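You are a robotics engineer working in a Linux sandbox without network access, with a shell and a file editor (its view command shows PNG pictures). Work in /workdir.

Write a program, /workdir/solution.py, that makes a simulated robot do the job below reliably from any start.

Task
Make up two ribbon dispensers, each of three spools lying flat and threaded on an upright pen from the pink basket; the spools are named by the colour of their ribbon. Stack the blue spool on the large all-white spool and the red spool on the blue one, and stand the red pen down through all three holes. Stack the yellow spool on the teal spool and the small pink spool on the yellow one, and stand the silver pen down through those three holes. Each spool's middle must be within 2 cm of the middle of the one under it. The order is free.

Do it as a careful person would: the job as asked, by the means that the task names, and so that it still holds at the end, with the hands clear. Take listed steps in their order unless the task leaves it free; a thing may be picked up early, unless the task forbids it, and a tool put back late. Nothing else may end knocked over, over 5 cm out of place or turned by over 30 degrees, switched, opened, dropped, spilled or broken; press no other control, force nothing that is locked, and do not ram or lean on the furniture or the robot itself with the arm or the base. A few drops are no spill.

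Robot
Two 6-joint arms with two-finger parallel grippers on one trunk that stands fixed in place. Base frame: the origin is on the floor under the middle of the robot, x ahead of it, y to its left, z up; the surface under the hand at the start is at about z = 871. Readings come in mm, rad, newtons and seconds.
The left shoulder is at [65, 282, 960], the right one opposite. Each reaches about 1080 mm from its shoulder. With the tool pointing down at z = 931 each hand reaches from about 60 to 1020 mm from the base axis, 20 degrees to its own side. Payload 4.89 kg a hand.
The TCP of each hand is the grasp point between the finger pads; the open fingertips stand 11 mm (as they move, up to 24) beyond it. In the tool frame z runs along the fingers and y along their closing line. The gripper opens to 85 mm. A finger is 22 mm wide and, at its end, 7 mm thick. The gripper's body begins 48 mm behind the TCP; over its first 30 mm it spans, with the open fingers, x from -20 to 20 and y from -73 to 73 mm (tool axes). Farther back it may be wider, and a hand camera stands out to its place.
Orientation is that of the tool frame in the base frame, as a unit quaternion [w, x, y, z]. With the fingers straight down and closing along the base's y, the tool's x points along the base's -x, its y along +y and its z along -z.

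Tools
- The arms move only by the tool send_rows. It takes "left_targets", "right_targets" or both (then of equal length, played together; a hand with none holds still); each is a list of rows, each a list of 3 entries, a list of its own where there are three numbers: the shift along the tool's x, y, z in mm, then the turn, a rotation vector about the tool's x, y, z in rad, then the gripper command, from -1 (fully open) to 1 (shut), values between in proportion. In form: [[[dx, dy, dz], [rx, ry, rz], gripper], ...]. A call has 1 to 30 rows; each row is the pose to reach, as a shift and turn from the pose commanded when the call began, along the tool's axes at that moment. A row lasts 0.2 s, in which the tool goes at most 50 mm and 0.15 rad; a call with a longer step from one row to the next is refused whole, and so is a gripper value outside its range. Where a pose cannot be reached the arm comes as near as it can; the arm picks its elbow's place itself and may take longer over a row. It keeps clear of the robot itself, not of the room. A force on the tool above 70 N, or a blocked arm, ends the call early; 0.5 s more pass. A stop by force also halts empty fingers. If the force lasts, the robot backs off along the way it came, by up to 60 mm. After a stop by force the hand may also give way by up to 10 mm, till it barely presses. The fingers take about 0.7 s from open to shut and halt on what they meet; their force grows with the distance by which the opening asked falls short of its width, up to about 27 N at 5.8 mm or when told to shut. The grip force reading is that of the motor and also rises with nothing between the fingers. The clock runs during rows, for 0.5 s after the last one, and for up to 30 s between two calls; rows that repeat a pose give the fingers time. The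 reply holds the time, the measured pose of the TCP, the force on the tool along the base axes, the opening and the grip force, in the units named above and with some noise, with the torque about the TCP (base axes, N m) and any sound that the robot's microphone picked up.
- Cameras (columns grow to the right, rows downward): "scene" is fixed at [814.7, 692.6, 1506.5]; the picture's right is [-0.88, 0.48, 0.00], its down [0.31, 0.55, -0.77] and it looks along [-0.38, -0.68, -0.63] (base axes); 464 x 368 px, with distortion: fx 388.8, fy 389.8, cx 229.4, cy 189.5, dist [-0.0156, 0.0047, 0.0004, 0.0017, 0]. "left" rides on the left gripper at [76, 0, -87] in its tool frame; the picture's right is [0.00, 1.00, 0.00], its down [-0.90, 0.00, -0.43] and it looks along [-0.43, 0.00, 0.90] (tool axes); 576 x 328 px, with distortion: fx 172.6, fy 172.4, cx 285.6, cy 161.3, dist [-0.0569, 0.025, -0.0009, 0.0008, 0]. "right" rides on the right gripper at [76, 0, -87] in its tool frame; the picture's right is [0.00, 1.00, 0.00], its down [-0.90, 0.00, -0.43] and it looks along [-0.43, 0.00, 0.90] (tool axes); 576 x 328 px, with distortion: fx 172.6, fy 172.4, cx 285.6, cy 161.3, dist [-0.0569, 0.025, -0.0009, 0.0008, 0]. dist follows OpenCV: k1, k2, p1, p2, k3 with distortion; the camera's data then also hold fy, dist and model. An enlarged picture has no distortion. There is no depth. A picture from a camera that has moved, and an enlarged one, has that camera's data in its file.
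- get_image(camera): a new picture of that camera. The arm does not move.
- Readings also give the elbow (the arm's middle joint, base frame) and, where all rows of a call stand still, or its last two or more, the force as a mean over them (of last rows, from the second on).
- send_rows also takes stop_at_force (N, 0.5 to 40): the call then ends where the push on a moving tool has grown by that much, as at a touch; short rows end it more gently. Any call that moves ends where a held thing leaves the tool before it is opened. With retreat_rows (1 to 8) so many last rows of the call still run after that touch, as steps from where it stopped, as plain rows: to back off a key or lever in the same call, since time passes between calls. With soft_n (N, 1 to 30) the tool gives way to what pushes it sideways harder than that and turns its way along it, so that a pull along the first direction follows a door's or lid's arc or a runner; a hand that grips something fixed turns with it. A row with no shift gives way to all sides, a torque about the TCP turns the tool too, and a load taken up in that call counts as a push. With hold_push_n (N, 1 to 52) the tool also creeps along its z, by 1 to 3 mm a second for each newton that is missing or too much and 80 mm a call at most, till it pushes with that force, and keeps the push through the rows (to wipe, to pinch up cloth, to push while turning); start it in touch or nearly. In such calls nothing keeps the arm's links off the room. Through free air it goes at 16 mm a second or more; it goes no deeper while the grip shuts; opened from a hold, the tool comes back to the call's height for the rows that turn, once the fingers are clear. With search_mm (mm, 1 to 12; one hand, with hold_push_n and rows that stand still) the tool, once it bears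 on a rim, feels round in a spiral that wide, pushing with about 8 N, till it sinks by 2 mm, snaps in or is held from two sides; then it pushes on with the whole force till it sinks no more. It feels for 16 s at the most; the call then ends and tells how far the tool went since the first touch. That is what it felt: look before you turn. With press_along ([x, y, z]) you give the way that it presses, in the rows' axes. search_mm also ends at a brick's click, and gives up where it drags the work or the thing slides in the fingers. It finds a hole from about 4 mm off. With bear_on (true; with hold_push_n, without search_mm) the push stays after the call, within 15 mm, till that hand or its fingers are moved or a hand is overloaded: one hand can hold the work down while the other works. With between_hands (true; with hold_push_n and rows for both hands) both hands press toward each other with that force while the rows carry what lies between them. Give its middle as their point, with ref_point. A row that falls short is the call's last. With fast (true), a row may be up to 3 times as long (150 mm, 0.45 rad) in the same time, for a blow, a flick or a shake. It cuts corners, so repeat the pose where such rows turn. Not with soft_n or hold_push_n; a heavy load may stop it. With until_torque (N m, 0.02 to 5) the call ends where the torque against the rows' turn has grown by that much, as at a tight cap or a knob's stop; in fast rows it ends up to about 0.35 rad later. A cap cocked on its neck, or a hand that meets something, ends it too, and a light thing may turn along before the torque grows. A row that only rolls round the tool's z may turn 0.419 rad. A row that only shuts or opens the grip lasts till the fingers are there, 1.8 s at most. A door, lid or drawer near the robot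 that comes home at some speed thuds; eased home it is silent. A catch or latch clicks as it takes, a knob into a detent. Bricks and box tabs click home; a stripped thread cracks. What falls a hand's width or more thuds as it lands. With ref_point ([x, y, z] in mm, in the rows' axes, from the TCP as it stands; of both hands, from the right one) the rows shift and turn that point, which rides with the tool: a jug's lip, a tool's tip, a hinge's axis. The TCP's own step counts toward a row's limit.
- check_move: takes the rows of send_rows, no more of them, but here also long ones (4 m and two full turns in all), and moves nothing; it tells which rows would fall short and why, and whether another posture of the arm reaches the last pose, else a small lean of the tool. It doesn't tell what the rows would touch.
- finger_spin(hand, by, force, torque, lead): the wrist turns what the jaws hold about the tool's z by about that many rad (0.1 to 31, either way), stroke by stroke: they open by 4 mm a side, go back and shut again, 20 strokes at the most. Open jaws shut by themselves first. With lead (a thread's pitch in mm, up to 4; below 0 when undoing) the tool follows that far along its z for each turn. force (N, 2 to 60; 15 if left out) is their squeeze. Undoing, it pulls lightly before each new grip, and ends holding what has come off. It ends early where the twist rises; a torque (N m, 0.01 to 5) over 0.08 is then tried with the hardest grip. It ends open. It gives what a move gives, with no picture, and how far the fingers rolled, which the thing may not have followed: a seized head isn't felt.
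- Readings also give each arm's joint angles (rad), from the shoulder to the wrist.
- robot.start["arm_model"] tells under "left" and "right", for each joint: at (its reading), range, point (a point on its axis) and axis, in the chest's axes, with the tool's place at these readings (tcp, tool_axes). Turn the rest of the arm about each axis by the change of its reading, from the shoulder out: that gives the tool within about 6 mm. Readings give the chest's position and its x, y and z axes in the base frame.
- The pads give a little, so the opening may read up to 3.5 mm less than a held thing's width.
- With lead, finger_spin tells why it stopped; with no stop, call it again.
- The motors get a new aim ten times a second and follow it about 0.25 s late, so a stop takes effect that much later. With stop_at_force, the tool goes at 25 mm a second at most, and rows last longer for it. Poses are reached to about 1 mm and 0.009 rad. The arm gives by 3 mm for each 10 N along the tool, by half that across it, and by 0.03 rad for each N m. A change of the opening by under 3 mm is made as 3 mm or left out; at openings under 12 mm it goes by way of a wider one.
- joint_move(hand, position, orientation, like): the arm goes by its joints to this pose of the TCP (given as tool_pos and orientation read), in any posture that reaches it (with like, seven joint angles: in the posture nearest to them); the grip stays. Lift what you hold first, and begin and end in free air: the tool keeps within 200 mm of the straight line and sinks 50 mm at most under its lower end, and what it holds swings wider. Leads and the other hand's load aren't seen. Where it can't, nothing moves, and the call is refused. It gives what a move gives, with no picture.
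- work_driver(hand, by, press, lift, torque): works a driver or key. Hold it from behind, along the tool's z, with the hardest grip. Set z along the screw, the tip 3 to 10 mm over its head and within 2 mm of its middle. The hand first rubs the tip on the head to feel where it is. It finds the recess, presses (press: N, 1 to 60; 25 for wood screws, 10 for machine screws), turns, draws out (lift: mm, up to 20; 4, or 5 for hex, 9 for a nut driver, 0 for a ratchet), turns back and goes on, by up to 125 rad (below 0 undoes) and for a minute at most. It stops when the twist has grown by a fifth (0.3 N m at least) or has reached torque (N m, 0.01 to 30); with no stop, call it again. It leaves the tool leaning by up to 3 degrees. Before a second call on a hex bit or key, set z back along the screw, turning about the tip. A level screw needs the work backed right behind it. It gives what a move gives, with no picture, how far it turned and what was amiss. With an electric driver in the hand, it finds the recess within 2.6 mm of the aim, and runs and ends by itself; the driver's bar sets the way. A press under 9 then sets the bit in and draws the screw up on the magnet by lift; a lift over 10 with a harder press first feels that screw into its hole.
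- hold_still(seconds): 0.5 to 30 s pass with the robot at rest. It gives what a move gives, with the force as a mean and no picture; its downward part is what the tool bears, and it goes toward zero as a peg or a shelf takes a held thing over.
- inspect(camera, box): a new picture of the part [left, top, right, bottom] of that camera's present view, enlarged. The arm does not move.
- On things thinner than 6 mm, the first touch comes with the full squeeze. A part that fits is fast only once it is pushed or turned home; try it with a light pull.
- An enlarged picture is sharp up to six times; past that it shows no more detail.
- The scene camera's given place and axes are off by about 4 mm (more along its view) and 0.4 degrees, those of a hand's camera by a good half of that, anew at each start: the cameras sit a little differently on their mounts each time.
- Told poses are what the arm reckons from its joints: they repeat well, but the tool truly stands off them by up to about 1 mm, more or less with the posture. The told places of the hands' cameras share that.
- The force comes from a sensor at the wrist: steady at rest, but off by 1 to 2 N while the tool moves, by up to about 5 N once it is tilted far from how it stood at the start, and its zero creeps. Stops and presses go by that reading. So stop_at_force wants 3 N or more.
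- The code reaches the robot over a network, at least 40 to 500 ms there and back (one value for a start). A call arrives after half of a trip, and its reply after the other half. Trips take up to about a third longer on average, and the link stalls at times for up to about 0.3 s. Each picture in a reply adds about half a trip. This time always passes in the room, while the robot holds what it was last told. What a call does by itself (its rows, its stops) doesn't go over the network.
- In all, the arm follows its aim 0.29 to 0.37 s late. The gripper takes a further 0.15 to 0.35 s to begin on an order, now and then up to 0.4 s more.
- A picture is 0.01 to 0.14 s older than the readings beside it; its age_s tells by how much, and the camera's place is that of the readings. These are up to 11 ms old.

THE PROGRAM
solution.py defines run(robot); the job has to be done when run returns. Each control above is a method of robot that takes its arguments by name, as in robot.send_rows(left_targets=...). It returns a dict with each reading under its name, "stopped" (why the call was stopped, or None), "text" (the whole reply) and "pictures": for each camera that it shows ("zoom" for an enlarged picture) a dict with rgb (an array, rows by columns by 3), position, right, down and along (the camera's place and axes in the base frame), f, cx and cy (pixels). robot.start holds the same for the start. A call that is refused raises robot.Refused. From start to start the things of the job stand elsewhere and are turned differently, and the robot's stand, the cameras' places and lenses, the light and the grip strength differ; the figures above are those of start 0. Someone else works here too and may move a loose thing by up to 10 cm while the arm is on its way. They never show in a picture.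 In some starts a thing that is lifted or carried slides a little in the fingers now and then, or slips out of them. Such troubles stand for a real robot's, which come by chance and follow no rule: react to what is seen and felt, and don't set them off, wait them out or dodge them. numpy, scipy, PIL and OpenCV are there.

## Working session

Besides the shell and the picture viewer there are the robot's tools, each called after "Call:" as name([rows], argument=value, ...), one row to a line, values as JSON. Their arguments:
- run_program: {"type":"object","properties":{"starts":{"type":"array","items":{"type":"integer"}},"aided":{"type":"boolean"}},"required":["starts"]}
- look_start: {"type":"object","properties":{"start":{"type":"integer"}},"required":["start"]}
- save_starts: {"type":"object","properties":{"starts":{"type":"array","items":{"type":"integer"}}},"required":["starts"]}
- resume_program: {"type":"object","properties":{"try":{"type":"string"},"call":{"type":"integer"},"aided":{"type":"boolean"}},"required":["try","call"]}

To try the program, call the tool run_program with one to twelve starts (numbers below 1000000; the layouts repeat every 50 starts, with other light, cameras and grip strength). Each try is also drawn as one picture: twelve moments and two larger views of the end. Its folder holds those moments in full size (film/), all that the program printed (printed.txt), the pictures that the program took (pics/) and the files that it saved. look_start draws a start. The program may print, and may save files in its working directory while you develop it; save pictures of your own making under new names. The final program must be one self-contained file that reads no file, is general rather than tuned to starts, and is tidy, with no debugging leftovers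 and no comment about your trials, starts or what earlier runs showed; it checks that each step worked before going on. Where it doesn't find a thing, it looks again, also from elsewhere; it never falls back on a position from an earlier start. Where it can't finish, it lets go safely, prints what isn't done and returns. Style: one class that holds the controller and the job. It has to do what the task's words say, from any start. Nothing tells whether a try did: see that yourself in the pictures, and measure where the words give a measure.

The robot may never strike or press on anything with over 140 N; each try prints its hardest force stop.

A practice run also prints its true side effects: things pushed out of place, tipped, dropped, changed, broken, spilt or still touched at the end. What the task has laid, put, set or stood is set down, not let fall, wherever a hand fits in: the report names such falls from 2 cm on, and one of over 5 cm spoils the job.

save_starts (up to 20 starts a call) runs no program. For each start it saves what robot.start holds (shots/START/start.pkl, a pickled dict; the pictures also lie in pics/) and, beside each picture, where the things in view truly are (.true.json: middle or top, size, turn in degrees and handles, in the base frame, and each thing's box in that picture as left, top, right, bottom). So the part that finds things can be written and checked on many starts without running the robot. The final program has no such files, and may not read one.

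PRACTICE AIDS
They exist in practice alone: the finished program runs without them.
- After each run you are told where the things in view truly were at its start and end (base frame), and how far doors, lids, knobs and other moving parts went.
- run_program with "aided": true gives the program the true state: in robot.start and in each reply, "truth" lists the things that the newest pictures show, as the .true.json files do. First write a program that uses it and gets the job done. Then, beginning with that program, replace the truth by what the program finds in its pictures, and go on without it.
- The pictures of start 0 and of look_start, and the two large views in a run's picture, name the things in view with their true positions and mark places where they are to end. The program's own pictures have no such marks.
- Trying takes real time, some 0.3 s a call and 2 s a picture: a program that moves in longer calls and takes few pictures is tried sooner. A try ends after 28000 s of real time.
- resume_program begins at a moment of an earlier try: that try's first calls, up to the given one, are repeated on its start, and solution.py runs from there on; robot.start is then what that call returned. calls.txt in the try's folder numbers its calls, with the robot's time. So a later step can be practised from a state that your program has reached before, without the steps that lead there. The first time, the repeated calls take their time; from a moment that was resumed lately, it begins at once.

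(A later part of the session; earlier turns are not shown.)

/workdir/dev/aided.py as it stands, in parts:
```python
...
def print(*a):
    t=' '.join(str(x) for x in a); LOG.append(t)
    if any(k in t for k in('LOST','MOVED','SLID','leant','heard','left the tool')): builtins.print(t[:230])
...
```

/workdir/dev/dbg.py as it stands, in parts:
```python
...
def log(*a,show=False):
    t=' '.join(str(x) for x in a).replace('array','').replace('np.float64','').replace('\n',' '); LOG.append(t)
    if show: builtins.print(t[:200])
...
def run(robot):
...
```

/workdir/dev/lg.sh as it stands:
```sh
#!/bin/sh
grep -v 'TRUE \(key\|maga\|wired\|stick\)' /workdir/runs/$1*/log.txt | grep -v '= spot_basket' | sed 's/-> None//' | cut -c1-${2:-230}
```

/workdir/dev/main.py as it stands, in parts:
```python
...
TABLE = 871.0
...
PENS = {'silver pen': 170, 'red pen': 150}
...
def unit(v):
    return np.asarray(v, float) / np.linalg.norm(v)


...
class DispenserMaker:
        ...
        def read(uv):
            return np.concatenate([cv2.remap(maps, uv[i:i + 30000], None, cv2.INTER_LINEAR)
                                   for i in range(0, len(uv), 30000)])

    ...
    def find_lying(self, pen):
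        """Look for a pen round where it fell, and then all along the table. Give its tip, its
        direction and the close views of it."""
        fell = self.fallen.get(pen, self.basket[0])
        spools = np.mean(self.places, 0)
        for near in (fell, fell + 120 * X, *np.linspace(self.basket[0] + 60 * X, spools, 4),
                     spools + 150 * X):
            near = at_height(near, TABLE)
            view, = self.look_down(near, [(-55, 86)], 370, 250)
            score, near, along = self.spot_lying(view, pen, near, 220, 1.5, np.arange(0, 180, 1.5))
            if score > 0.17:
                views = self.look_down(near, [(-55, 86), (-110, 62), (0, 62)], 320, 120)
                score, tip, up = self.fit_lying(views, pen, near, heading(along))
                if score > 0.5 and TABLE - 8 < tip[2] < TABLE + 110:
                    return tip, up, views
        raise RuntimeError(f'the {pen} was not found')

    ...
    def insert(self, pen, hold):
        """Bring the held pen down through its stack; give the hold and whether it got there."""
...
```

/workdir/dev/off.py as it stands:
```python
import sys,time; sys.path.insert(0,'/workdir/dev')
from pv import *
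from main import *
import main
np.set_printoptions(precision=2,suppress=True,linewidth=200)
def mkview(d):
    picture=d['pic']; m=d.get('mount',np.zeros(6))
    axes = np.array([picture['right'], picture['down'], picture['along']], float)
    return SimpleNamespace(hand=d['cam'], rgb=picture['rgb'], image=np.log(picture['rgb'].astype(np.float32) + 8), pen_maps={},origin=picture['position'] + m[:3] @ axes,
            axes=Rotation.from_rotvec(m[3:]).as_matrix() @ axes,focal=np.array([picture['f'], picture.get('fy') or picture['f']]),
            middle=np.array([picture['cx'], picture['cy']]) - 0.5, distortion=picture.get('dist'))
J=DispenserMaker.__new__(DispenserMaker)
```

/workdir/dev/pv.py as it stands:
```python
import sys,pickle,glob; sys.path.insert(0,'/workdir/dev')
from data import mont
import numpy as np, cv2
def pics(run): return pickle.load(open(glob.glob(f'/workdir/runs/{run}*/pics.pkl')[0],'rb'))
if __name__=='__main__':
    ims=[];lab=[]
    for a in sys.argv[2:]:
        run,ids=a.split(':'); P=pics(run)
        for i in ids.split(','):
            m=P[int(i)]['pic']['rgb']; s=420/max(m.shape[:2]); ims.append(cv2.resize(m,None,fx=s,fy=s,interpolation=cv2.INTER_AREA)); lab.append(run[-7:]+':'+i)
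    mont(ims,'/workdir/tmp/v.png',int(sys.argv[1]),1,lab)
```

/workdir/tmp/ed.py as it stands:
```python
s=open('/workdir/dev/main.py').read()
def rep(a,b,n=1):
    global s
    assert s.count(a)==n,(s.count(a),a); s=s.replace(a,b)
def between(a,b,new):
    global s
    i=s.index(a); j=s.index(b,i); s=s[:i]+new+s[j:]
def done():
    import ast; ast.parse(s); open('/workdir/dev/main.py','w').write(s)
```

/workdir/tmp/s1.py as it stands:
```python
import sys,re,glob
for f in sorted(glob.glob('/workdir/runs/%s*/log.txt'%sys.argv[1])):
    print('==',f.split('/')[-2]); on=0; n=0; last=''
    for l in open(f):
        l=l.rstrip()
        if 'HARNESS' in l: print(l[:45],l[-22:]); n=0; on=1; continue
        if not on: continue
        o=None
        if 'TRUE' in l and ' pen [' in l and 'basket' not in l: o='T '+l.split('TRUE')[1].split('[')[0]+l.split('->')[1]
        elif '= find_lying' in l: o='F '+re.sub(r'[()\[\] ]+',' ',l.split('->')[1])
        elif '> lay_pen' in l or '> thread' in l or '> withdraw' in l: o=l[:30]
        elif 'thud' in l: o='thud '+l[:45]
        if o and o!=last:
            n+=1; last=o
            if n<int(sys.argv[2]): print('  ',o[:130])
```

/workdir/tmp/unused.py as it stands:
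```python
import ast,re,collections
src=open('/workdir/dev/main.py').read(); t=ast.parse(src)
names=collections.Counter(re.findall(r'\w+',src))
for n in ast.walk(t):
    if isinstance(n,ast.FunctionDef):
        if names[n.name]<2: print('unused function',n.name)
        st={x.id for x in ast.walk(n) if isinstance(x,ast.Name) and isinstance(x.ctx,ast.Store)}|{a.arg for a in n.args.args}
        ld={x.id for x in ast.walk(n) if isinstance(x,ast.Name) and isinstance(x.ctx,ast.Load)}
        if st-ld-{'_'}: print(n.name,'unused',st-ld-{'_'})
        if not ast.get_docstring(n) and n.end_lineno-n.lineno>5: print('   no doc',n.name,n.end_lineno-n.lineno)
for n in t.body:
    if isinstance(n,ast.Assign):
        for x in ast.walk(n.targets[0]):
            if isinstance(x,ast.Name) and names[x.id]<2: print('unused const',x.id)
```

Call:
run_program(starts=[151,152,156,160,161,162,163,164], aided=true)

```text
start 151: the program ran to its end; ended at 557 s after 259 calls; force stops 0; side effects: none; picture: runs/019_start151/film.png
truly, at the start (base frame, mm): ribbon spool middle [851.0, 258.0, 881.0], turned -5.0 degrees; ribbon spool middle [679.0, 179.0, 896.0], turned 92.0 degrees; ribbon spool middle [620.0, 280.0, 878.0], turned -90.0 degrees; ribbon spool middle [761.0, 212.0, 881.0], turned 90.0 degrees; ribbon spool middle [870.0, 160.0, 893.0], turned -90.0 degrees; ribbon spool middle [613.0, 80.0, 883.0], turned 179.0 degrees; pen middle [781.0, -346.0, 952.0], turned -98.0 degrees; pen middle [782.0, -282.0, 947.0], turned -91.0 degrees; glue stick cap middle [672.0, -280.0, 967.0], turned -90.0 degrees; glue stick middle [672.0, -280.0, 915.0], turned -90.0 degrees; wristwatch middle [648.0, -139.0, 877.0], turned -82.0 degrees; lipstick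 case middle [678.0, -193.0, 882.0], turned -96.0 degrees; wired bead ring middle [676.0, -35.0, 877.0], turned -90.0 degrees; pattern packet middle [710.0, -492.0, 1111.0], turned -76.0 degrees; pink pen basket middle [745.0, -290.0, 900.0], turned -92.0 degrees; clasp box middle [787.0, -80.0, 928.0], turned -75.0 degrees
truly, at the end (base frame, mm): ribbon spool middle [681.0, 179.0, 931.0], turned -6.0 degrees; ribbon spool middle [679.0, 179.0, 896.0], turned 92.0 degrees; ribbon spool middle [681.0, 179.0, 948.0], turned -89.0 degrees; ribbon spool middle [870.0, 160.0, 926.0], turned 90.0 degrees; ribbon spool middle [870.0, 160.0, 893.0], turned -90.0 degrees; ribbon spool middle [872.0, 161.0, 948.0], turned 180.0 degrees; pen middle [871.0, 161.0, 956.0], turned 70.0 degrees; pen middle [683.0, 179.0, 946.0], turned -85.0 degrees; glue stick cap middle [672.0, -280.0, 967.0], turned -90.0 degrees; bag of foam balls middle [700.0, -513.0, 1162.0], turned -90.0 degrees; pattern packet middle [710.0, -492.0, 1111.0], turned -76.0 degrees; magazine middle [691.0, -517.0, 1105.0], turned -88.0 degrees; magazine middle [691.0, -519.0, 1099.0], turned -94.0 degrees; magazine middle [691.0, -527.0, 1091.0], turned -94.0 degrees; book middle [687.0, -527.0, 1069.0], turned -90.0 degrees; magazine middle [696.0, -507.0, 1048.0], turned -94.0 degrees
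#121 230.3 l [807.6, 90.5, 1137.7] F [0.4, -1.0, 0.7] w 0.0 rows 25  HARNESS let go of silver pen 
#208 448.9 l [743.9, -171.8, 1115.6] F [0.1, -0.7, 0.6] w 0.0 rows 23  HARNESS let go of red pen 
end calls 259 pics 74 sim 557 standing ['silver pen', 'red pen'] {'transfer': 5, 'locate': 1, 'lean_over': 3, 'sight_pen': 2, 'pick_up_pen': 2, 'lay_pen': 1, 'lay_flat': 0}

start 152: the program ran to its end; ended at 712 s after 267 calls; force stops 0; side effects: glitter tube tipped; glitter tube was pushed out of place; picture: runs/019_start152/film.png
truly, at the start (base frame, mm): ribbon spool middle [760.0, 240.0, 881.0], turned -90.0 degrees; ribbon spool middle [630.0, 140.0, 896.0], turned -90.0 degrees; ribbon spool middle [515.0, 258.0, 878.0], turned -54.0 degrees; ribbon spool middle [625.0, 276.0, 881.0], turned 155.0 degrees; ribbon spool middle [770.0, 110.0, 893.0], turned -90.0 degrees; ribbon spool middle [554.0, 106.0, 883.0], turned 5.0 degrees; pen middle [681.0, -396.0, 952.0], turned -98.0 degrees; pen middle [682.0, -332.0, 947.0], turned -91.0 degrees; glue stick cap middle [572.0, -330.0, 967.0], turned -90.0 degrees; wired bead ring middle [669.0, 51.0, 877.0], turned -70.0 degrees; key middle [629.0, 2.0, 876.0], turned -50.0 degrees; wristwatch middle [548.0, -189.0, 877.0], turned -82.0 degrees; key middle [611.0, -48.0, 876.0], turned -70.0 degrees; glue stick middle [572.0, -330.0, 915.0], turned -90.0 degrees; lipstick case middle [578.0, -243.0, 882.0], turned -96.0 degrees; wired bead ring middle [576.0, -85.0, 877.0], turned -90.0 degrees
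truly, at the end (base frame, mm): ribbon spool middle [631.0, 141.0, 931.0], turned -91.0 degrees; ribbon spool middle [630.0, 140.0, 896.0], turned -90.0 degrees; ribbon spool middle [630.0, 143.0, 948.0], turned -53.0 degrees; ribbon spool middle [770.0, 111.0, 926.0], turned 155.0 degrees; ribbon spool middle [770.0, 110.0, 893.0], turned -90.0 degrees; ribbon spool middle [770.0, 110.0, 948.0], turned 4.0 degrees; pen middle [770.0, 110.0, 956.0], turned 132.0 degrees; pen middle [630.0, 142.0, 946.0], turned 10.0 degrees; bag of foam balls middle [600.0, -563.0, 1162.0], turned -90.0 degrees; pattern packet middle [610.0, -542.0, 1111.0], turned -76.0 degrees; magazine middle [591.0, -567.0, 1105.0], turned -88.0 degrees; magazine middle [591.0, -569.0, 1099.0], turned -94.0 degrees; magazine middle [591.0, -577.0, 1091.0], turned -94.0 degrees; glue stick cap middle [511.0, -394.0, 885.0], turned -46.0 degrees; magazine middle [595.0, -557.0, 1048.0], turned -94.0 degrees; book middle [587.0, -577.0, 1069.0], turned -90.0 degrees
#113 259.4 l [643.4, -139.3, 1140.3] F [2.0, 0.3, 0.8] w 0.0 rows 25  HARNESS let go of silver pen 
#200 514.5 l [646.5, -138.8, 1118.7] F [1.1, -0.1, 0.9] w 0.0 rows 24  HARNESS let go of red pen 
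end calls 267 pics 70 sim 711 standing ['silver pen', 'red pen'] {'transfer': 4, 'locate': 0, 'lean_over': 2, 'sight_pen': 2, 'pick_up_pen': 4, 'lay_pen': 2, 'lay_flat': 0}

start 156: the program ran to its end; ended at 1040 s after 433 calls; force stops 0; side effects: none; picture: runs/019_start156/film.png
truly, at the start (base frame, mm): ribbon spool middle [864.0, 360.0, 881.0], turned -30.0 degrees; ribbon spool middle [730.0, 240.0, 896.0], turned -90.0 degrees; ribbon spool middle [616.0, 359.0, 878.0], turned -52.0 degrees; ribbon spool middle [741.0, 339.0, 881.0], turned -16.0 degrees; ribbon spool middle [870.0, 210.0, 893.0], turned -90.0 degrees; ribbon spool middle [625.0, 190.0, 883.0], turned -103.0 degrees; pen middle [781.0, -296.0, 952.0], turned -98.0 degrees; pen middle [782.0, -232.0, 947.0], turned -91.0 degrees; glue stick cap middle [672.0, -230.0, 967.0], turned -90.0 degrees; glue stick middle [672.0, -230.0, 915.0], turned -90.0 degrees; pattern packet middle [710.0, -442.0, 1111.0], turned -76.0 degrees; bag of foam balls middle [700.0, -463.0, 1162.0], turned -90.0 degrees; magazine middle [691.0, -467.0, 1105.0], turned -88.0 degrees; magazine middle [691.0, -469.0, 1099.0], turned -94.0 degrees; magazine middle [691.0, -477.0, 1091.0], turned -94.0 degrees; magazine middle [695.0, -457.0, 1048.0], turned -94.0 degrees
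truly, at the end (base frame, mm): ribbon spool middle [730.0, 240.0, 931.0], turned -30.0 degrees; ribbon spool middle [730.0, 240.0, 896.0], turned -90.0 degrees; ribbon spool middle [730.0, 240.0, 948.0], turned -50.0 degrees; ribbon spool middle [871.0, 210.0, 926.0], turned -28.0 degrees; ribbon spool middle [870.0, 210.0, 893.0], turned -90.0 degrees; ribbon spool middle [871.0, 211.0, 948.0], turned -103.0 degrees; pen middle [857.0, 157.0, 875.0], turned -65.0 degrees; pen middle [730.0, 240.0, 946.0], turned 78.0 degrees; bag of foam balls middle [700.0, -463.0, 1162.0], turned -90.0 degrees; magazine middle [691.0, -467.0, 1105.0], turned -88.0 degrees; pattern packet middle [710.0, -442.0, 1111.0], turned -76.0 degrees; magazine middle [691.0, -469.0, 1099.0], turned -94.0 degrees; magazine middle [691.0, -477.0, 1091.0], turned -94.0 degrees; book middle [687.0, -477.0, 1069.0], turned -90.0 degrees; glue stick cap middle [672.0, -230.0, 967.0], turned -90.0 degrees; magazine middle [695.0, -457.0, 1048.0], turned -94.0 degrees
#25 52.6 l [769.2, 314.0, 956.3] F [0.4, -0.8, 0.6] w 23.1 rows 10  stopped in row 5 (left hand): the held thing left the tool; the commanded pose is now the measured one 
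#131 237.0 l [851.2, 194.9, 1139.0] F [0.0, -2.0, -1.0] w 0.0 rows 25  HARNESS let go of silver pen 
Trouble: the silver pen was not found
#210 430.7 l [748.7, -226.0, 1125.1] F [-0.1, 0.6, -0.2] w 0.0 rows 8  HARNESS let go of red pen 
Trouble: the silver pen was not found
Trouble: the silver pen was not found
Not done: the dispenser of the teal, yellow, pink spools and the silver pen.
end calls 433 pics 153 sim 1040 standing ['red pen'] {'transfer': 5, 'locate': 2, 'lean_over': 2, 'sight_pen': 1, 'pick_up_pen': 6, 'lay_pen': 1, 'lay_flat': 0}

start 160: the program ran to its end; ended at 609 s after 251 calls; force stops 0; side effects: none; picture: runs/019_start160/film.png
truly, at the start (base frame, mm): ribbon spool middle [860.0, 290.0, 881.0], turned -90.0 degrees; ribbon spool middle [754.0, 200.0, 896.0], turned -136.0 degrees; ribbon spool middle [630.0, 304.0, 878.0], turned -157.0 degrees; ribbon spool middle [741.0, 319.0, 881.0], turned -74.0 degrees; ribbon spool middle [889.0, 151.0, 893.0], turned 180.0 degrees; ribbon spool middle [628.0, 91.0, 883.0], turned 142.0 degrees; pen middle [781.0, -346.0, 952.0], turned -98.0 degrees; pen middle [782.0, -282.0, 947.0], turned -91.0 degrees; glue stick cap middle [672.0, -280.0, 967.0], turned -90.0 degrees; glue stick middle [672.0, -280.0, 915.0], turned -90.0 degrees; wristwatch middle [648.0, -139.0, 877.0], turned -82.0 degrees; lipstick case middle [678.0, -193.0, 882.0], turned -96.0 degrees; pattern packet middle [710.0, -492.0, 1111.0], turned -76.0 degrees; bag of foam balls middle [700.0, -513.0, 1162.0], turned -90.0 degrees; magazine middle [691.0, -517.0, 1105.0], turned -88.0 degrees; magazine middle [691.0, -519.0, 1099.0], turned -94.0 degrees
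truly, at the end (base frame, mm): ribbon spool middle [754.0, 201.0, 931.0], turned -88.0 degrees; ribbon spool middle [754.0, 200.0, 896.0], turned -136.0 degrees; ribbon spool middle [754.0, 202.0, 948.0], turned -155.0 degrees; ribbon spool middle [888.0, 153.0, 926.0], turned -74.0 degrees; ribbon spool middle [889.0, 151.0, 893.0], turned -180.0 degrees; ribbon spool middle [886.0, 152.0, 948.0], turned 141.0 degrees; pen middle [884.0, 150.0, 956.0], turned -14.0 degrees; pen middle [753.0, 203.0, 946.0], turned 156.0 degrees; glue stick cap middle [672.0, -280.0, 967.0], turned -90.0 degrees; bag of foam balls middle [700.0, -513.0, 1162.0], turned -90.0 degrees; pattern packet middle [710.0, -492.0, 1111.0], turned -76.0 degrees; magazine middle [691.0, -517.0, 1105.0], turned -88.0 degrees; magazine middle [691.0, -519.0, 1099.0], turned -94.0 degrees; magazine middle [691.0, -527.0, 1091.0], turned -94.0 degrees; book middle [687.0, -527.0, 1069.0], turned -90.0 degrees; magazine middle [695.0, -507.0, 1048.0], turned -94.0 degrees
#113 239.9 l [738.8, -44.2, 1140.2] F [-0.6, -1.6, -1.8] w 0.0 rows 25  HARNESS let go of silver pen 
#180 415.1 l [746.1, 136.3, 1115.2] F [-0.4, -0.8, -1.4] w 0.0 rows 24  HARNESS let go of red pen 
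end calls 251 pics 69 sim 608 standing ['silver pen', 'red pen'] {'transfer': 4, 'locate': 0, 'lean_over': 2, 'sight_pen': 3, 'pick_up_pen': 3, 'lay_pen': 1, 'lay_flat': 0}

start 161: the program ran to its end; ended at 662 s after 257 calls; force stops 0; side effects: none; picture: runs/019_start161/film.png
truly, at the start (base frame, mm): ribbon spool middle [810.0, 290.0, 881.0], turned -90.0 degrees; ribbon spool middle [667.0, 204.0, 896.0], turned -86.0 degrees; ribbon spool middle [570.0, 280.0, 878.0], turned -90.0 degrees; ribbon spool middle [705.0, 330.0, 881.0], turned 168.0 degrees; ribbon spool middle [820.0, 160.0, 893.0], turned -90.0 degrees; ribbon spool middle [587.0, 67.0, 883.0], turned 132.0 degrees; pen middle [731.0, -346.0, 952.0], turned -98.0 degrees; pen middle [732.0, -282.0, 947.0], turned -91.0 degrees; glue stick cap middle [622.0, -280.0, 967.0], turned -90.0 degrees; pattern packet middle [660.0, -492.0, 1111.0], turned -76.0 degrees; bag of foam balls middle [650.0, -513.0, 1162.0], turned -90.0 degrees; glue stick middle [622.0, -280.0, 915.0], turned -90.0 degrees; magazine middle [641.0, -517.0, 1105.0], turned -88.0 degrees; magazine middle [641.0, -519.0, 1099.0], turned -94.0 degrees; magazine middle [641.0, -527.0, 1091.0], turned -94.0 degrees; magazine middle [645.0, -507.0, 1048.0], turned -94.0 degrees
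truly, at the end (base frame, mm): ribbon spool middle [668.0, 204.0, 931.0], turned -91.0 degrees; ribbon spool middle [667.0, 204.0, 896.0], turned -86.0 degrees; ribbon spool middle [668.0, 205.0, 948.0], turned -89.0 degrees; ribbon spool middle [820.0, 161.0, 926.0], turned 169.0 degrees; ribbon spool middle [820.0, 160.0, 893.0], turned -90.0 degrees; ribbon spool middle [818.0, 161.0, 948.0], turned 134.0 degrees; pen middle [817.0, 162.0, 956.0], turned -170.0 degrees; pen middle [665.0, 205.0, 946.0], turned -170.0 degrees; glue stick cap middle [622.0, -280.0, 967.0], turned -90.0 degrees; bag of foam balls middle [650.0, -513.0, 1162.0], turned -90.0 degrees; pattern packet middle [660.0, -492.0, 1111.0], turned -76.0 degrees; magazine middle [641.0, -517.0, 1105.0], turned -88.0 degrees; magazine middle [641.0, -519.0, 1099.0], turned -94.0 degrees; magazine middle [641.0, -527.0, 1091.0], turned -94.0 degrees; book middle [637.0, -527.0, 1069.0], turned -90.0 degrees; magazine middle [645.0, -507.0, 1048.0], turned -94.0 degrees
#121 276.0 l [702.8, 19.2, 1139.5] F [-2.1, -1.1, 1.3] w 0.0 rows 25  HARNESS let go of silver pen 
#207 533.2 l [672.3, 138.2, 1115.6] F [-0.7, -0.2, 0.8] w 0.0 rows 25  HARNESS let go of red pen 
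end calls 257 pics 73 sim 662 standing ['silver pen', 'red pen'] {'transfer': 5, 'locate': 1, 'lean_over': 2, 'sight_pen': 3, 'pick_up_pen': 3, 'lay_pen': 1, 'lay_flat': 0}

start 162: the program ran to its end; ended at 1101 s after 427 calls; force stops 0; side effects: none; picture: runs/019_start162/film.png
truly, at the start (base frame, mm): ribbon spool middle [806.0, 282.0, 881.0], turned -33.0 degrees; ribbon spool middle [680.0, 190.0, 896.0], turned -90.0 degrees; ribbon spool middle [570.0, 280.0, 878.0], turned -90.0 degrees; ribbon spool middle [665.0, 290.0, 881.0], turned -178.0 degrees; ribbon spool middle [840.0, 146.0, 893.0], turned 142.0 degrees; ribbon spool middle [600.0, 155.0, 883.0], turned 120.0 degrees; pen middle [731.0, -346.0, 952.0], turned -98.0 degrees; pen middle [732.0, -282.0, 947.0], turned -91.0 degrees; glue stick cap middle [622.0, -280.0, 967.0], turned -90.0 degrees; key middle [679.0, 52.0, 876.0], turned -50.0 degrees; wired bead ring middle [719.0, 101.0, 877.0], turned -70.0 degrees; key middle [661.0, 2.0, 876.0], turned -70.0 degrees; glue stick middle [622.0, -280.0, 915.0], turned -90.0 degrees; wired bead ring middle [626.0, -35.0, 877.0], turned -90.0 degrees; wristwatch middle [598.0, -139.0, 877.0], turned -82.0 degrees; lipstick case middle [628.0, -193.0, 882.0], turned -96.0 degrees
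truly, at the end (base frame, mm): ribbon spool middle [680.0, 191.0, 931.0], turned -34.0 degrees; ribbon spool middle [680.0, 190.0, 896.0], turned -90.0 degrees; ribbon spool middle [679.0, 192.0, 948.0], turned -89.0 degrees; ribbon spool middle [840.0, 146.0, 926.0], turned -178.0 degrees; ribbon spool middle [840.0, 146.0, 893.0], turned 142.0 degrees; ribbon spool middle [840.0, 146.0, 948.0], turned 121.0 degrees; pen middle [840.0, 146.0, 956.0], turned -81.0 degrees; pen middle [711.0, 142.0, 875.0], turned -27.0 degrees; wired bead ring middle [721.0, 100.0, 877.0], turned -70.0 degrees; key middle [678.0, 51.0, 876.0], turned -50.0 degrees; key middle [773.0, 58.0, 876.0], turned 10.0 degrees; key middle [661.0, 1.0, 876.0], turned -70.0 degrees; key middle [812.0, 33.0, 876.0], turned -20.0 degrees; wired bead ring middle [624.0, -33.0, 877.0], turned -90.0 degrees; card tin middle [719.0, -78.0, 884.0], turned -128.0 degrees; pin box middle [735.0, -78.0, 908.0], turned -40.0 degrees
#113 246.2 l [690.1, -44.0, 1140.2] F [1.5, 0.9, -1.5] w 0.0 rows 25  HARNESS let go of silver pen 
#214 514.5 l [673.5, 193.8, 1116.0] F [1.1, 0.2, 0.0] w 0.0 rows 24  HARNESS let go of red pen 
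CAPPED
end calls 427 pics 124 sim 1101 standing ['silver pen'] {'transfer': 4, 'locate': 0, 'lean_over': 2, 'sight_pen': 2, 'pick_up_pen': 12, 'lay_pen': 0, 'lay_flat': 0}

start 163: the program ran to its end; ended at 802 s after 339 calls; force stops 0; side effects: none; picture: runs/019_start163/film.png
truly, at the start (base frame, mm): ribbon spool middle [817.0, 284.0, 881.0], turned 83.0 degrees; ribbon spool middle [674.0, 218.0, 896.0], turned 5.0 degrees; ribbon spool middle [595.0, 325.0, 878.0], turned -7.0 degrees; ribbon spool middle [718.0, 320.0, 881.0], turned -165.0 degrees; ribbon spool middle [820.0, 160.0, 893.0], turned -90.0 degrees; ribbon spool middle [548.0, 121.0, 883.0], turned -159.0 degrees; pen middle [731.0, -346.0, 952.0], turned -98.0 degrees; pen middle [732.0, -282.0, 947.0], turned -91.0 degrees; glue stick cap middle [622.0, -280.0, 967.0], turned -90.0 degrees; key middle [679.0, 52.0, 876.0], turned -50.0 degrees; glue stick middle [622.0, -280.0, 915.0], turned -90.0 degrees; wired bead ring middle [719.0, 101.0, 877.0], turned -70.0 degrees; wristwatch middle [598.0, -139.0, 877.0], turned -82.0 degrees; key middle [661.0, 2.0, 876.0], turned -70.0 degrees; lipstick case middle [628.0, -193.0, 882.0], turned -96.0 degrees; pattern packet middle [660.0, -492.0, 1111.0], turned -76.0 degrees
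truly, at the end (base frame, mm): ribbon spool middle [674.0, 218.0, 931.0], turned 82.0 degrees; ribbon spool middle [674.0, 218.0, 896.0], turned 5.0 degrees; ribbon spool middle [674.0, 219.0, 948.0], turned -9.0 degrees; ribbon spool middle [820.0, 161.0, 926.0], turned -165.0 degrees; ribbon spool middle [820.0, 160.0, 893.0], turned -90.0 degrees; ribbon spool middle [820.0, 161.0, 948.0], turned -158.0 degrees; pen middle [819.0, 161.0, 956.0], turned -51.0 degrees; pen middle [673.0, 218.0, 946.0], turned 102.0 degrees; glue stick cap middle [622.0, -280.0, 967.0], turned -90.0 degrees; bag of foam balls middle [650.0, -513.0, 1162.0], turned -90.0 degrees; pattern packet middle [660.0, -492.0, 1111.0], turned -76.0 degrees; magazine middle [641.0, -517.0, 1105.0], turned -88.0 degrees; magazine middle [641.0, -519.0, 1099.0], turned -94.0 degrees; magazine middle [641.0, -527.0, 1091.0], turned -94.0 degrees; book middle [637.0, -527.0, 1069.0], turned -90.0 degrees; magazine middle [646.0, -507.0, 1048.0], turned -94.0 degrees
#113 210.9 l [688.8, -22.3, 1139.4] F [-0.1, -1.5, 0.1] w 0.0 rows 25  HARNESS let go of silver pen 
#249 576.4 l [683.3, 74.3, 1115.5] F [-0.6, -0.4, 0.1] w 0.0 rows 25  HARNESS let go of red pen 
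#294 696.8 l [567.8, 257.2, 1129.8] F [-0.4, 0.1, 0.2] w 0.0 rows 15  stopped in row 15 (left hand): the held thing left the tool; the commanded pose is now the measured one ['heard: thud']
end calls 339 pics 92 sim 802 standing ['silver pen', 'red pen'] {'transfer': 4, 'locate': 0, 'lean_over': 2, 'sight_pen': 3, 'pick_up_pen': 8, 'lay_pen': 2, 'lay_flat': 0}

start 164: the program ran to its end; ended at 528 s after 227 calls; force stops 0; side effects: none; picture: runs/019_start164/film.png
truly, at the start (base frame, mm): ribbon spool middle [848.0, 321.0, 881.0], turned -83.0 degrees; ribbon spool middle [730.0, 190.0, 896.0], turned -90.0 degrees; ribbon spool middle [660.0, 302.0, 878.0], turned 71.0 degrees; ribbon spool middle [756.0, 276.0, 881.0], turned -179.0 degrees; ribbon spool middle [870.0, 160.0, 893.0], turned -90.0 degrees; ribbon spool middle [652.0, 140.0, 883.0], turned 177.0 degrees; pen middle [781.0, -346.0, 952.0], turned -98.0 degrees; pen middle [782.0, -282.0, 947.0], turned -91.0 degrees; glue stick cap middle [672.0, -280.0, 967.0], turned -90.0 degrees; glue stick middle [672.0, -280.0, 915.0], turned -90.0 degrees; pattern packet middle [710.0, -492.0, 1111.0], turned -76.0 degrees; bag of foam balls middle [700.0, -513.0, 1162.0], turned -90.0 degrees; magazine middle [691.0, -517.0, 1105.0], turned -88.0 degrees; magazine middle [691.0, -519.0, 1099.0], turned -94.0 degrees; lipstick case middle [678.0, -193.0, 882.0], turned -96.0 degrees; wristwatch middle [648.0, -139.0, 877.0], turned -82.0 degrees
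truly, at the end (base frame, mm): ribbon spool middle [731.0, 189.0, 931.0], turned -82.0 degrees; ribbon spool middle [730.0, 190.0, 896.0], turned -90.0 degrees; ribbon spool middle [732.0, 188.0, 948.0], turned 70.0 degrees; ribbon spool middle [870.0, 161.0, 926.0], turned -178.0 degrees; ribbon spool middle [870.0, 160.0, 893.0], turned -90.0 degrees; ribbon spool middle [871.0, 160.0, 948.0], turned 166.0 degrees; pen middle [871.0, 160.0, 956.0], turned -82.0 degrees; pen middle [731.0, 186.0, 946.0], turned -79.0 degrees; glue stick cap middle [672.0, -280.0, 967.0], turned -90.0 degrees; bag of foam balls middle [700.0, -513.0, 1162.0], turned -90.0 degrees; pattern packet middle [710.0, -492.0, 1111.0], turned -76.0 degrees; magazine middle [691.0, -517.0, 1105.0], turned -88.0 degrees; magazine middle [691.0, -519.0, 1099.0], turned -94.0 degrees; magazine middle [691.0, -527.0, 1091.0], turned -94.0 degrees; book middle [687.0, -527.0, 1069.0], turned -90.0 degrees; magazine middle [695.0, -507.0, 1048.0], turned -94.0 degrees
#120 253.8 l [750.9, -275.8, 1144.2] F [-0.2, 0.5, 0.3] w 0.0 rows 6  HARNESS let go of silver pen 
#181 406.3 l [728.1, 118.8, 1115.9] F [-0.9, -0.3, 0.6] w 0.0 rows 23  HARNESS let go of red pen 
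end calls 227 pics 65 sim 528 standing ['silver pen', 'red pen'] {'transfer': 5, 'locate': 1, 'lean_over': 2, 'sight_pen': 2, 'pick_up_pen': 1, 'lay_pen': 0, 'lay_flat': 0}
```

```bash
cd /workdir; sh dev/lg.sh 019_start152 190 | awk '/HARNESS/{on=1} on' | grep -n 'TRUE glue\|HARNESS\|TRUE .* pen\|plan_pick_up\|thud\|lay_pen\|feel_in' | head -24; echo; dev/py tmp/s1.py 019_start162 9 | tail -9;  sh dev/lg.sh 019_start162 150 | grep 'plan_pick_up red\|feel_in' | tail -18; echo;  sh dev/lg.sh 019_start156 170 | awk '/HARNESS/{on=1} on' | grep 'spot_lying.*220\|fit_lying\|TRUE silver' | head -12
```

```text
1:#113 259.4 l [643.4, -139.3, 1140.3] F [2.0, 0.3, 0.8] w 0.0 rows 25  HARNESS let go of silver pen 
10:      TRUE silver pen [655.0, -353.0, 956.0] -> [590.0, -183.0, 875.0] tilt 90 yaw -149.0
23:   = plan_pick_up silver pen [ 635.49 -255.57  876.5 ] [-0.51  0.86  0.  ] -> ('left', (([-91.  ,   0.  ,  17.74]), ([ 1.,  0., -0.])), False) 
30:   = feel_in left [ 586.4  -178.9   893.74] [-0. -0. -1.] -> True 
33:>> lay_pen left silver pen
44:      TRUE silver pen [590.0, -183.0, 875.0] -> [531.0, 202.0, 875.0] tilt 90 yaw -165.0
57:   = plan_pick_up silver pen [552.79 119.58 876.49] [-0.26  0.97  0.  ] -> ('left', (([105.34,   0.  , 113.22]), ([-0.77,  0.  , -0.64])), True) 
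64:   = feel_in left [514.76 268.28 895.02] [-0. -0. -1.] -> True 
76:      TRUE silver pen [531.0, 202.0, 875.0] -> [772.0, 110.0, 1070.0] tilt 0 yaw 131.0
94:      TRUE silver pen [772.0, 110.0, 1070.0] -> [770.0, 110.0, 956.0] tilt 0 yaw 132.0
121:   = feel_in right [ 697.94 -328.14 1024.94] [-0.   -0.04 -1.  ] -> True 
131:      TRUE red pen [682.0, -332.0, 947.0] -> [647.0, -323.0, 941.0] tilt 31 yaw -101.0
144:   = feel_in left [ 625.49 -295.47  990.3 ] [ 0.54 -0.65 -0.53] -> True 
152:#200 514.5 l [646.5, -138.8, 1118.7] F [1.1, -0.1, 0.9] w 0.0 rows 24  HARNESS let go of red pen 
161:      TRUE red pen [647.0, -323.0, 941.0] -> [618.0, -262.0, 875.0] tilt 90 yaw -29.0
171:      TRUE glue stick [572.0, -330.0, 915.0] -> [548.0, -357.0, 885.0] tilt 90 yaw -46.0
177:   = plan_pick_up red pen [ 657.43 -194.82  871.19] [-0.48 -0.88  0.01] -> ('left', (([29.  ,  0.  , 17.74]), ([-1.,  0., -0.])), False) 
186:   = feel_in left [ 641.55 -218.97  889.24] [-0. -0. -1.] -> True 
189:>> lay_pen left red pen
200:      TRUE red pen [618.0, -262.0, 875.0] -> [586.0, 269.0, 875.0] tilt 90 yaw 90.0
201:      TRUE glue stick cap [572.0, -330.0, 967.0] -> [511.0, -394.0, 885.0] tilt 89 yaw -46.0
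216:   = plan_pick_up red pen [511.21 269.41 874.8 ] [ 1. -0. -0.] -> ('left', (([ 90.02,   0.  , 100.37]), ([-0.77,  0.  , -0.64])), True) 
224:   = feel_in left [644.68 269.16 893.82] [-0. -0. -1.] -> True 
235:      TRUE red pen [586.0, 269.0, 875.0] -> [630.0, 143.0, 1053.0] tilt 0 yaw 10.0

#214 514.5 l [673.5, 193.8, 1116.0] F [1.1, 0 NESS let go of red pen
   T  red pen  [711.0, 142.0, 875.0] tilt 90 yaw -27.0
   F  677.2 , 75.14, 874.57 , 0.46, 0.89, 0.03 'ERR', 0.83, -0.37, 1.45 , 'tilt 88.6', 90, 'az 62' 
   F  676.87, 75.32, 877.08 , 0.47, 0.88, -0.04 'ERR', 1.1 , -0.54, -0.81 , 'tilt 92.2', 90, 'az 62' 
   F  677.85, 74.8 , 871.76 , 0.46, 0.89, 0.04 'ERR', 1.08, -0.52, -0.43 , 'tilt 87.8', 90, 'az 63' 
   F  677.49, 74.96, 873.82 , 0.46, 0.89, 0.01 'ERR', 1.18, -0.55, -0.27 , 'tilt 89.3', 90, 'az 62' 
   F  677.8 , 74.8 , 873.88 , 0.46, 0.89, 0.01 'ERR', 1.16, -0.54, -0.27 , 'tilt 89.4', 90, 'az 63' 
   F  676.91, 75.24, 875.84 , 0.47, 0.88, -0.01 'ERR', 1.06, -0.52, -0.12 , 'tilt 90.7', 90, 'az 62' 
   F  676.83, 75.28, 875.84 , 0.47, 0.88, -0.01 'ERR', 0.97, -0.47, -0.12 , 'tilt 90.7', 90, 'az 62' 
   = plan_pick_up red pen [677.85  74.8  871.76] [0.46 0.89 0.04] -> ('left', (([29.  ,  0.  , 17.74]), ([-1.,  0., -0.])), False) 
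   = feel_in left [690.12 100.34 890.57] [-0. -0. -1.] -> False 
   = plan_pick_up red pen [677.49  74.96 873.82] [0.46 0.89 0.01] -> ('left', (([39.  ,  0.  , 17.74]), ([-1.,  0., -0.])), False) 
   = feel_in left [694.77 109.69 892.03] [-0. -0. -1.] -> False 
   = plan_pick_up red pen [677.8   74.8  873.88] [0.46 0.89 0.01] -> ('left', (([39.  ,  0.  , 17.74]), ([-1.,  0., -0.])), False) 
   = feel_in left [695.13 109.51 892.06] [-0. -0. -1.] -> False 
   = plan_pick_up red pen [676.91  75.24 875.84] [ 0.47  0.88 -0.01] -> ('left', (([ 9.  ,  0.  , 17.74]), ([-1.,  0., -0.])), False) 
   = feel_in left [680.79  83.62 893.46] [-0. -0. -1.] -> False 
   = plan_pick_up red pen [676.83  75.28 875.84] [ 0.47  0.88 -0.01] -> ('left', (([39.  ,  0.  , 17.74]), ([-1.,  0., -0.])), False) 
   = feel_in left [694.99 110.05 893.08] [-0. -0. -1.] -> False 
   = plan_pick_up red pen [677.27  75.06 872.82] [0.46 0.89 0.02] -> ('left', (([39.  ,  0.  , 17.74]), ([-1.,  0., -0.])), False) 
   = feel_in left [694.87 109.37 891.51] [-0. -0. -1.] -> False 
   = plan_pick_up red pen [677.2   75.1  872.87] [0.46 0.89 0.02] -> ('left', (([ 9.  ,  0.  , 17.74]), ([-1.,  0., -0.])), False) 
   = feel_in left [680.95  82.82 890.82] [-0. -0. -1.] -> False 
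   = plan_pick_up red pen [676.98  75.19 875.16] [ 0.47  0.88 -0.01] -> ('left', (([ 9.  ,  0.  , 17.74]), ([-1.,  0., -0.])), False) 
   = feel_in left [680.88  83.6  892.77] [-0. -0. -1.] -> False 
   = plan_pick_up red pen [677.15  75.13 871.81] [0.47 0.88 0.04] -> ('left', (([39.  ,  0.  , 17.74]), ([-1.,  0., -0.])), False) 
   = feel_in left [694.56 109.27 890.97] [-0. -0. -1.] -> False 

      TRUE silver pen [755.0, -254.0, 956.0] -> [857.0, 157.0, 875.0] tilt 90 yaw -65.0
   = spot_lying silver pen [858.02 192.75 871.  ] 220 1.5 -> (np.float32(0.2376518), ([816.77, -59.01, 874.8 ]), ([-0.26,  0.97,  0.  ])) 
   = fit_lying silver pen [816.77 -59.01 874.8 ] 105.00000000000001 -> (np.float32(0.14417106), ([ 738.65,   40.42, 1005.19]), ([ 0.31, -0.94, -0.1 ])) 
   = spot_lying silver pen [978.02 192.75 871.  ] 220 1.5 -> (np.float32(0.26925772), ([847.77, 152.23, 874.8 ]), ([0.9 , 0.43, 0.  ])) 
   = fit_lying silver pen [847.77 152.23 874.8 ] 25.500000000000004 -> (np.float32(0.483231), ([890.91, 173.34, 876.31]), ([-0.91, -0.42,  0.01])) 
   = spot_lying silver pen [ 804.  -240.5  871. ] 220 1.5 -> (np.float32(0.15509489), ([829.67,   7.95, 874.8 ]), ([-0.87,  0.5 ,  0.  ])) 
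   = spot_lying silver pen [782.78 -65.92 871.  ] 220 1.5 -> (np.float32(0.1655142), ([858.31, 184.76, 874.8 ]), ([0.98, 0.21, 0.  ])) 
   = spot_lying silver pen [761.55 108.66 871.  ] 220 1.5 -> (np.float32(0.3121325), ([792.76, 126.86, 874.8 ]), ([0.9 , 0.43, 0.  ])) 
   = fit_lying silver pen [792.76 126.86 874.8 ] 25.500000000000004 -> (np.float32(0.4938794), ([890.52, 174.83, 879.55]), ([-0.9 , -0.44, -0.04])) 
   = spot_lying silver pen [740.33 283.24 871.  ] 220 1.5 -> (np.float32(0.15666641), ([848.47, 451.12, 874.8 ]), ([-0.03,  1.  ,  0.  ])) 
   = spot_lying silver pen [890.33 283.24 871.  ] 220 1.5 -> (np.float32(0.18185376), ([873.03, 470.09, 874.8 ]), ([-0.05,  1.  ,  0.  ])) 
   = fit_lying silver pen [873.03 470.09 874.8 ] 92.99999999999999 -> (np.float32(0.10164118), ([948.69, 509.01, 604.39]), ([ 0.01, -1.  , -0.08])) 
```

```bash
cd /workdir; cat > tmp/fl.py <<'E'
import sys; sys.path.insert(0,'/workdir/dev')
from off import *
import re
good=[];bad=[]
for f in sorted(glob.glob('/workdir/runs/01[389]_*/log.txt')):
    L=open(f).read().split('\n'); run=f.split('/')[-2]; P=pics(run); T={}
    for l in L:
        m=re.match(r'#\d+ [\d.]+ pic (\d+)',l)
        if m: T.update(P[int(m.group(1))]['T'])
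        m=re.match(r'\s+= fit_lying (\w+ pen) .*-> \(\w*\.?\w*\(?([\d.]+)\), \((\[.*?\])\), \((\[.*?\])',l)
        if m:
            pen=m.group(1); tip,up=np.array(eval(m.group(3))),unit(eval(m.group(4))); d=T[pen]['centre']-(tip+PENS[pen]/2*up)
            off=np.linalg.norm(d-up*(d@up)); ok=TABLE-8<tip[2]<TABLE+110
            (good if off<12 and abs(d@up)<100 else bad).append((round(float(m.group(2)),2),run[-3:],round(off),round(d@up),ok))
good.sort(); bad.sort(reverse=True); print(len(good),good[:14]); print(len(bad),bad[:14])
E
dev/py tmp/fl.py
```

```text
165 [(0.28, 't69', 4, 27, np.True_), (0.31, 't61', 6, 47, np.True_), (0.34, 't61', 12, -53, np.False_), (0.36, 't61', 7, 2, np.False_), (0.36, 't61', 9, 3, np.False_), (0.38, 't61', 4, 48, np.True_), (0.4, 't64', 4, -44, np.True_), (0.43, 't64', 1, -43, np.True_), (0.46, '156', 0, -48, np.True_), (0.46, '156', 3, -47, np.True_), (0.46, 't64', 1, -44, np.True_), (0.46, 't64', 3, -44, np.True_), (0.48, '156', 2, -47, np.True_), (0.48, '156', 3, -47, np.True_)]
53 [(0.38, 't64', 3, -117, np.True_), (0.38, 't61', 8, 116, np.True_), (0.38, 't61', 5, 116, np.True_), (0.37, 't61', 6, 116, np.True_), (0.35, 't61', 7, 116, np.True_), (0.33, '156', 116, -198, np.True_), (0.32, '156', 128, -184, np.True_), (0.31, '156', 119, -160, np.True_), (0.31, '156', 114, -200, np.True_), (0.3, '156', 126, -180, np.True_), (0.3, '156', 117, -198, np.True_), (0.28, '156', 129, -179, np.True_), (0.28, '156', 111, 229, np.True_), (0.25, '156', 127, -174, np.True_)]
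```

```bash
cd /workdir; cat > tmp/e4.py <<'E'
from ed import *
rep("if score > 0.5 and TABLE - 8 < tip[2]","if score > 0.42 and TABLE - 8 < tip[2]")
done()
E
cd tmp; ../dev/py e4.py; cd ..; cp dev/main.py dev/main_v5.py; cp dev/main.py solution.py; dev/py tmp/unused.py; grep -n 'open(\|pickle\|truth\|import' solution.py; grep -n '#' solution.py | grep -v -- '-----'
```

```text
unused function __init__
   no doc __init__ 13
   no doc misses 9
   no doc merit 10
7:from itertools import combinations, product
8:from types import SimpleNamespace
10:import cv2
11:import numpy as np
12:from scipy.optimize import least_squares
13:from scipy.spatial.transform import Rotation
20:# The things of the job: spools (diameter, height, colour of the face), pens (length), basket.
27:PEN_STUB = 24  # what stands out of the left hand's grip
31:# Where the cameras look first: the left and the right part of the table.
34:# What hems the basket in, as upright rounded boxes: x and y from the basket's middle, the height,
35:# the corner radius and the half sides between the corners.
37:    [143, 5, 125, 87, 0, 0], [143, 5, 142, 80, 0, 0], [143, 5, 187, 67, 0, 0],  # button jar
38:    [-50, -202, 94, 20, 120, 100], [-50, -230, 242, 20, 120, 100],              # pile of books
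39:    [-45, -225, 340, 40, 35, 100],                                              # bag on the pile
40:    [-73, 10, 104, 15, 0, 0], [0, 0, 57, 10, 28, 43]])                          # glue stick, basket
42:# Colours as ranges of log(red / green) and log(green / blue), and a least log brightness.
49:# The robot: where a hand's camera sits in the tool frame, and where the arms are mounted.
55:LEFT_APPROACH = -50  # the heading on which the left hand comes to the basket
57:# A pinch is the right hand's yaw and tilt, and how far it keeps aside of a pen and behind it.
58:# These two suit a pen that leans on the jar and one that leans between the jar and the books.
241:        self.mount = {hand: np.zeros(6) for hand in ARM_BASE}  # each camera's shift and turn
242:        self.top = {}        # spool -> the middle of its upper face
243:        self.normal = {}     # spool -> the normal of that face
244:        self.places = []     # where the spools lay at first: bare table once they are gone
245:        self.basket = None   # its middle and its heading
246:        self.standing = {}   # pen -> its foot, once it stands in its stack
247:        self.fallen = {}     # pen -> where it left the hand
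272:            if abs(yaws[1] - yaws[0]) > 180:  # the wrist has to go the long way round
527:        normal *= np.sign(normal @ (place - nearest))  # it has tipped off the nearest spool
646:                miss = 2 * miss - 1.8 * unit(seen) * (miss @ unit(seen))  # range counts for little
1123:        # Silver is a little bluer than the table, with a light back between two shaded flanks.
1210:            # Where something stands beside the pen, the views of the table top disagree.
1305:        if seen:  # shift the side view till both cameras agree on the hole
1324:        if apart(tip, self.basket[0]) < 50:  # pass the pile of boxes on its open side
```

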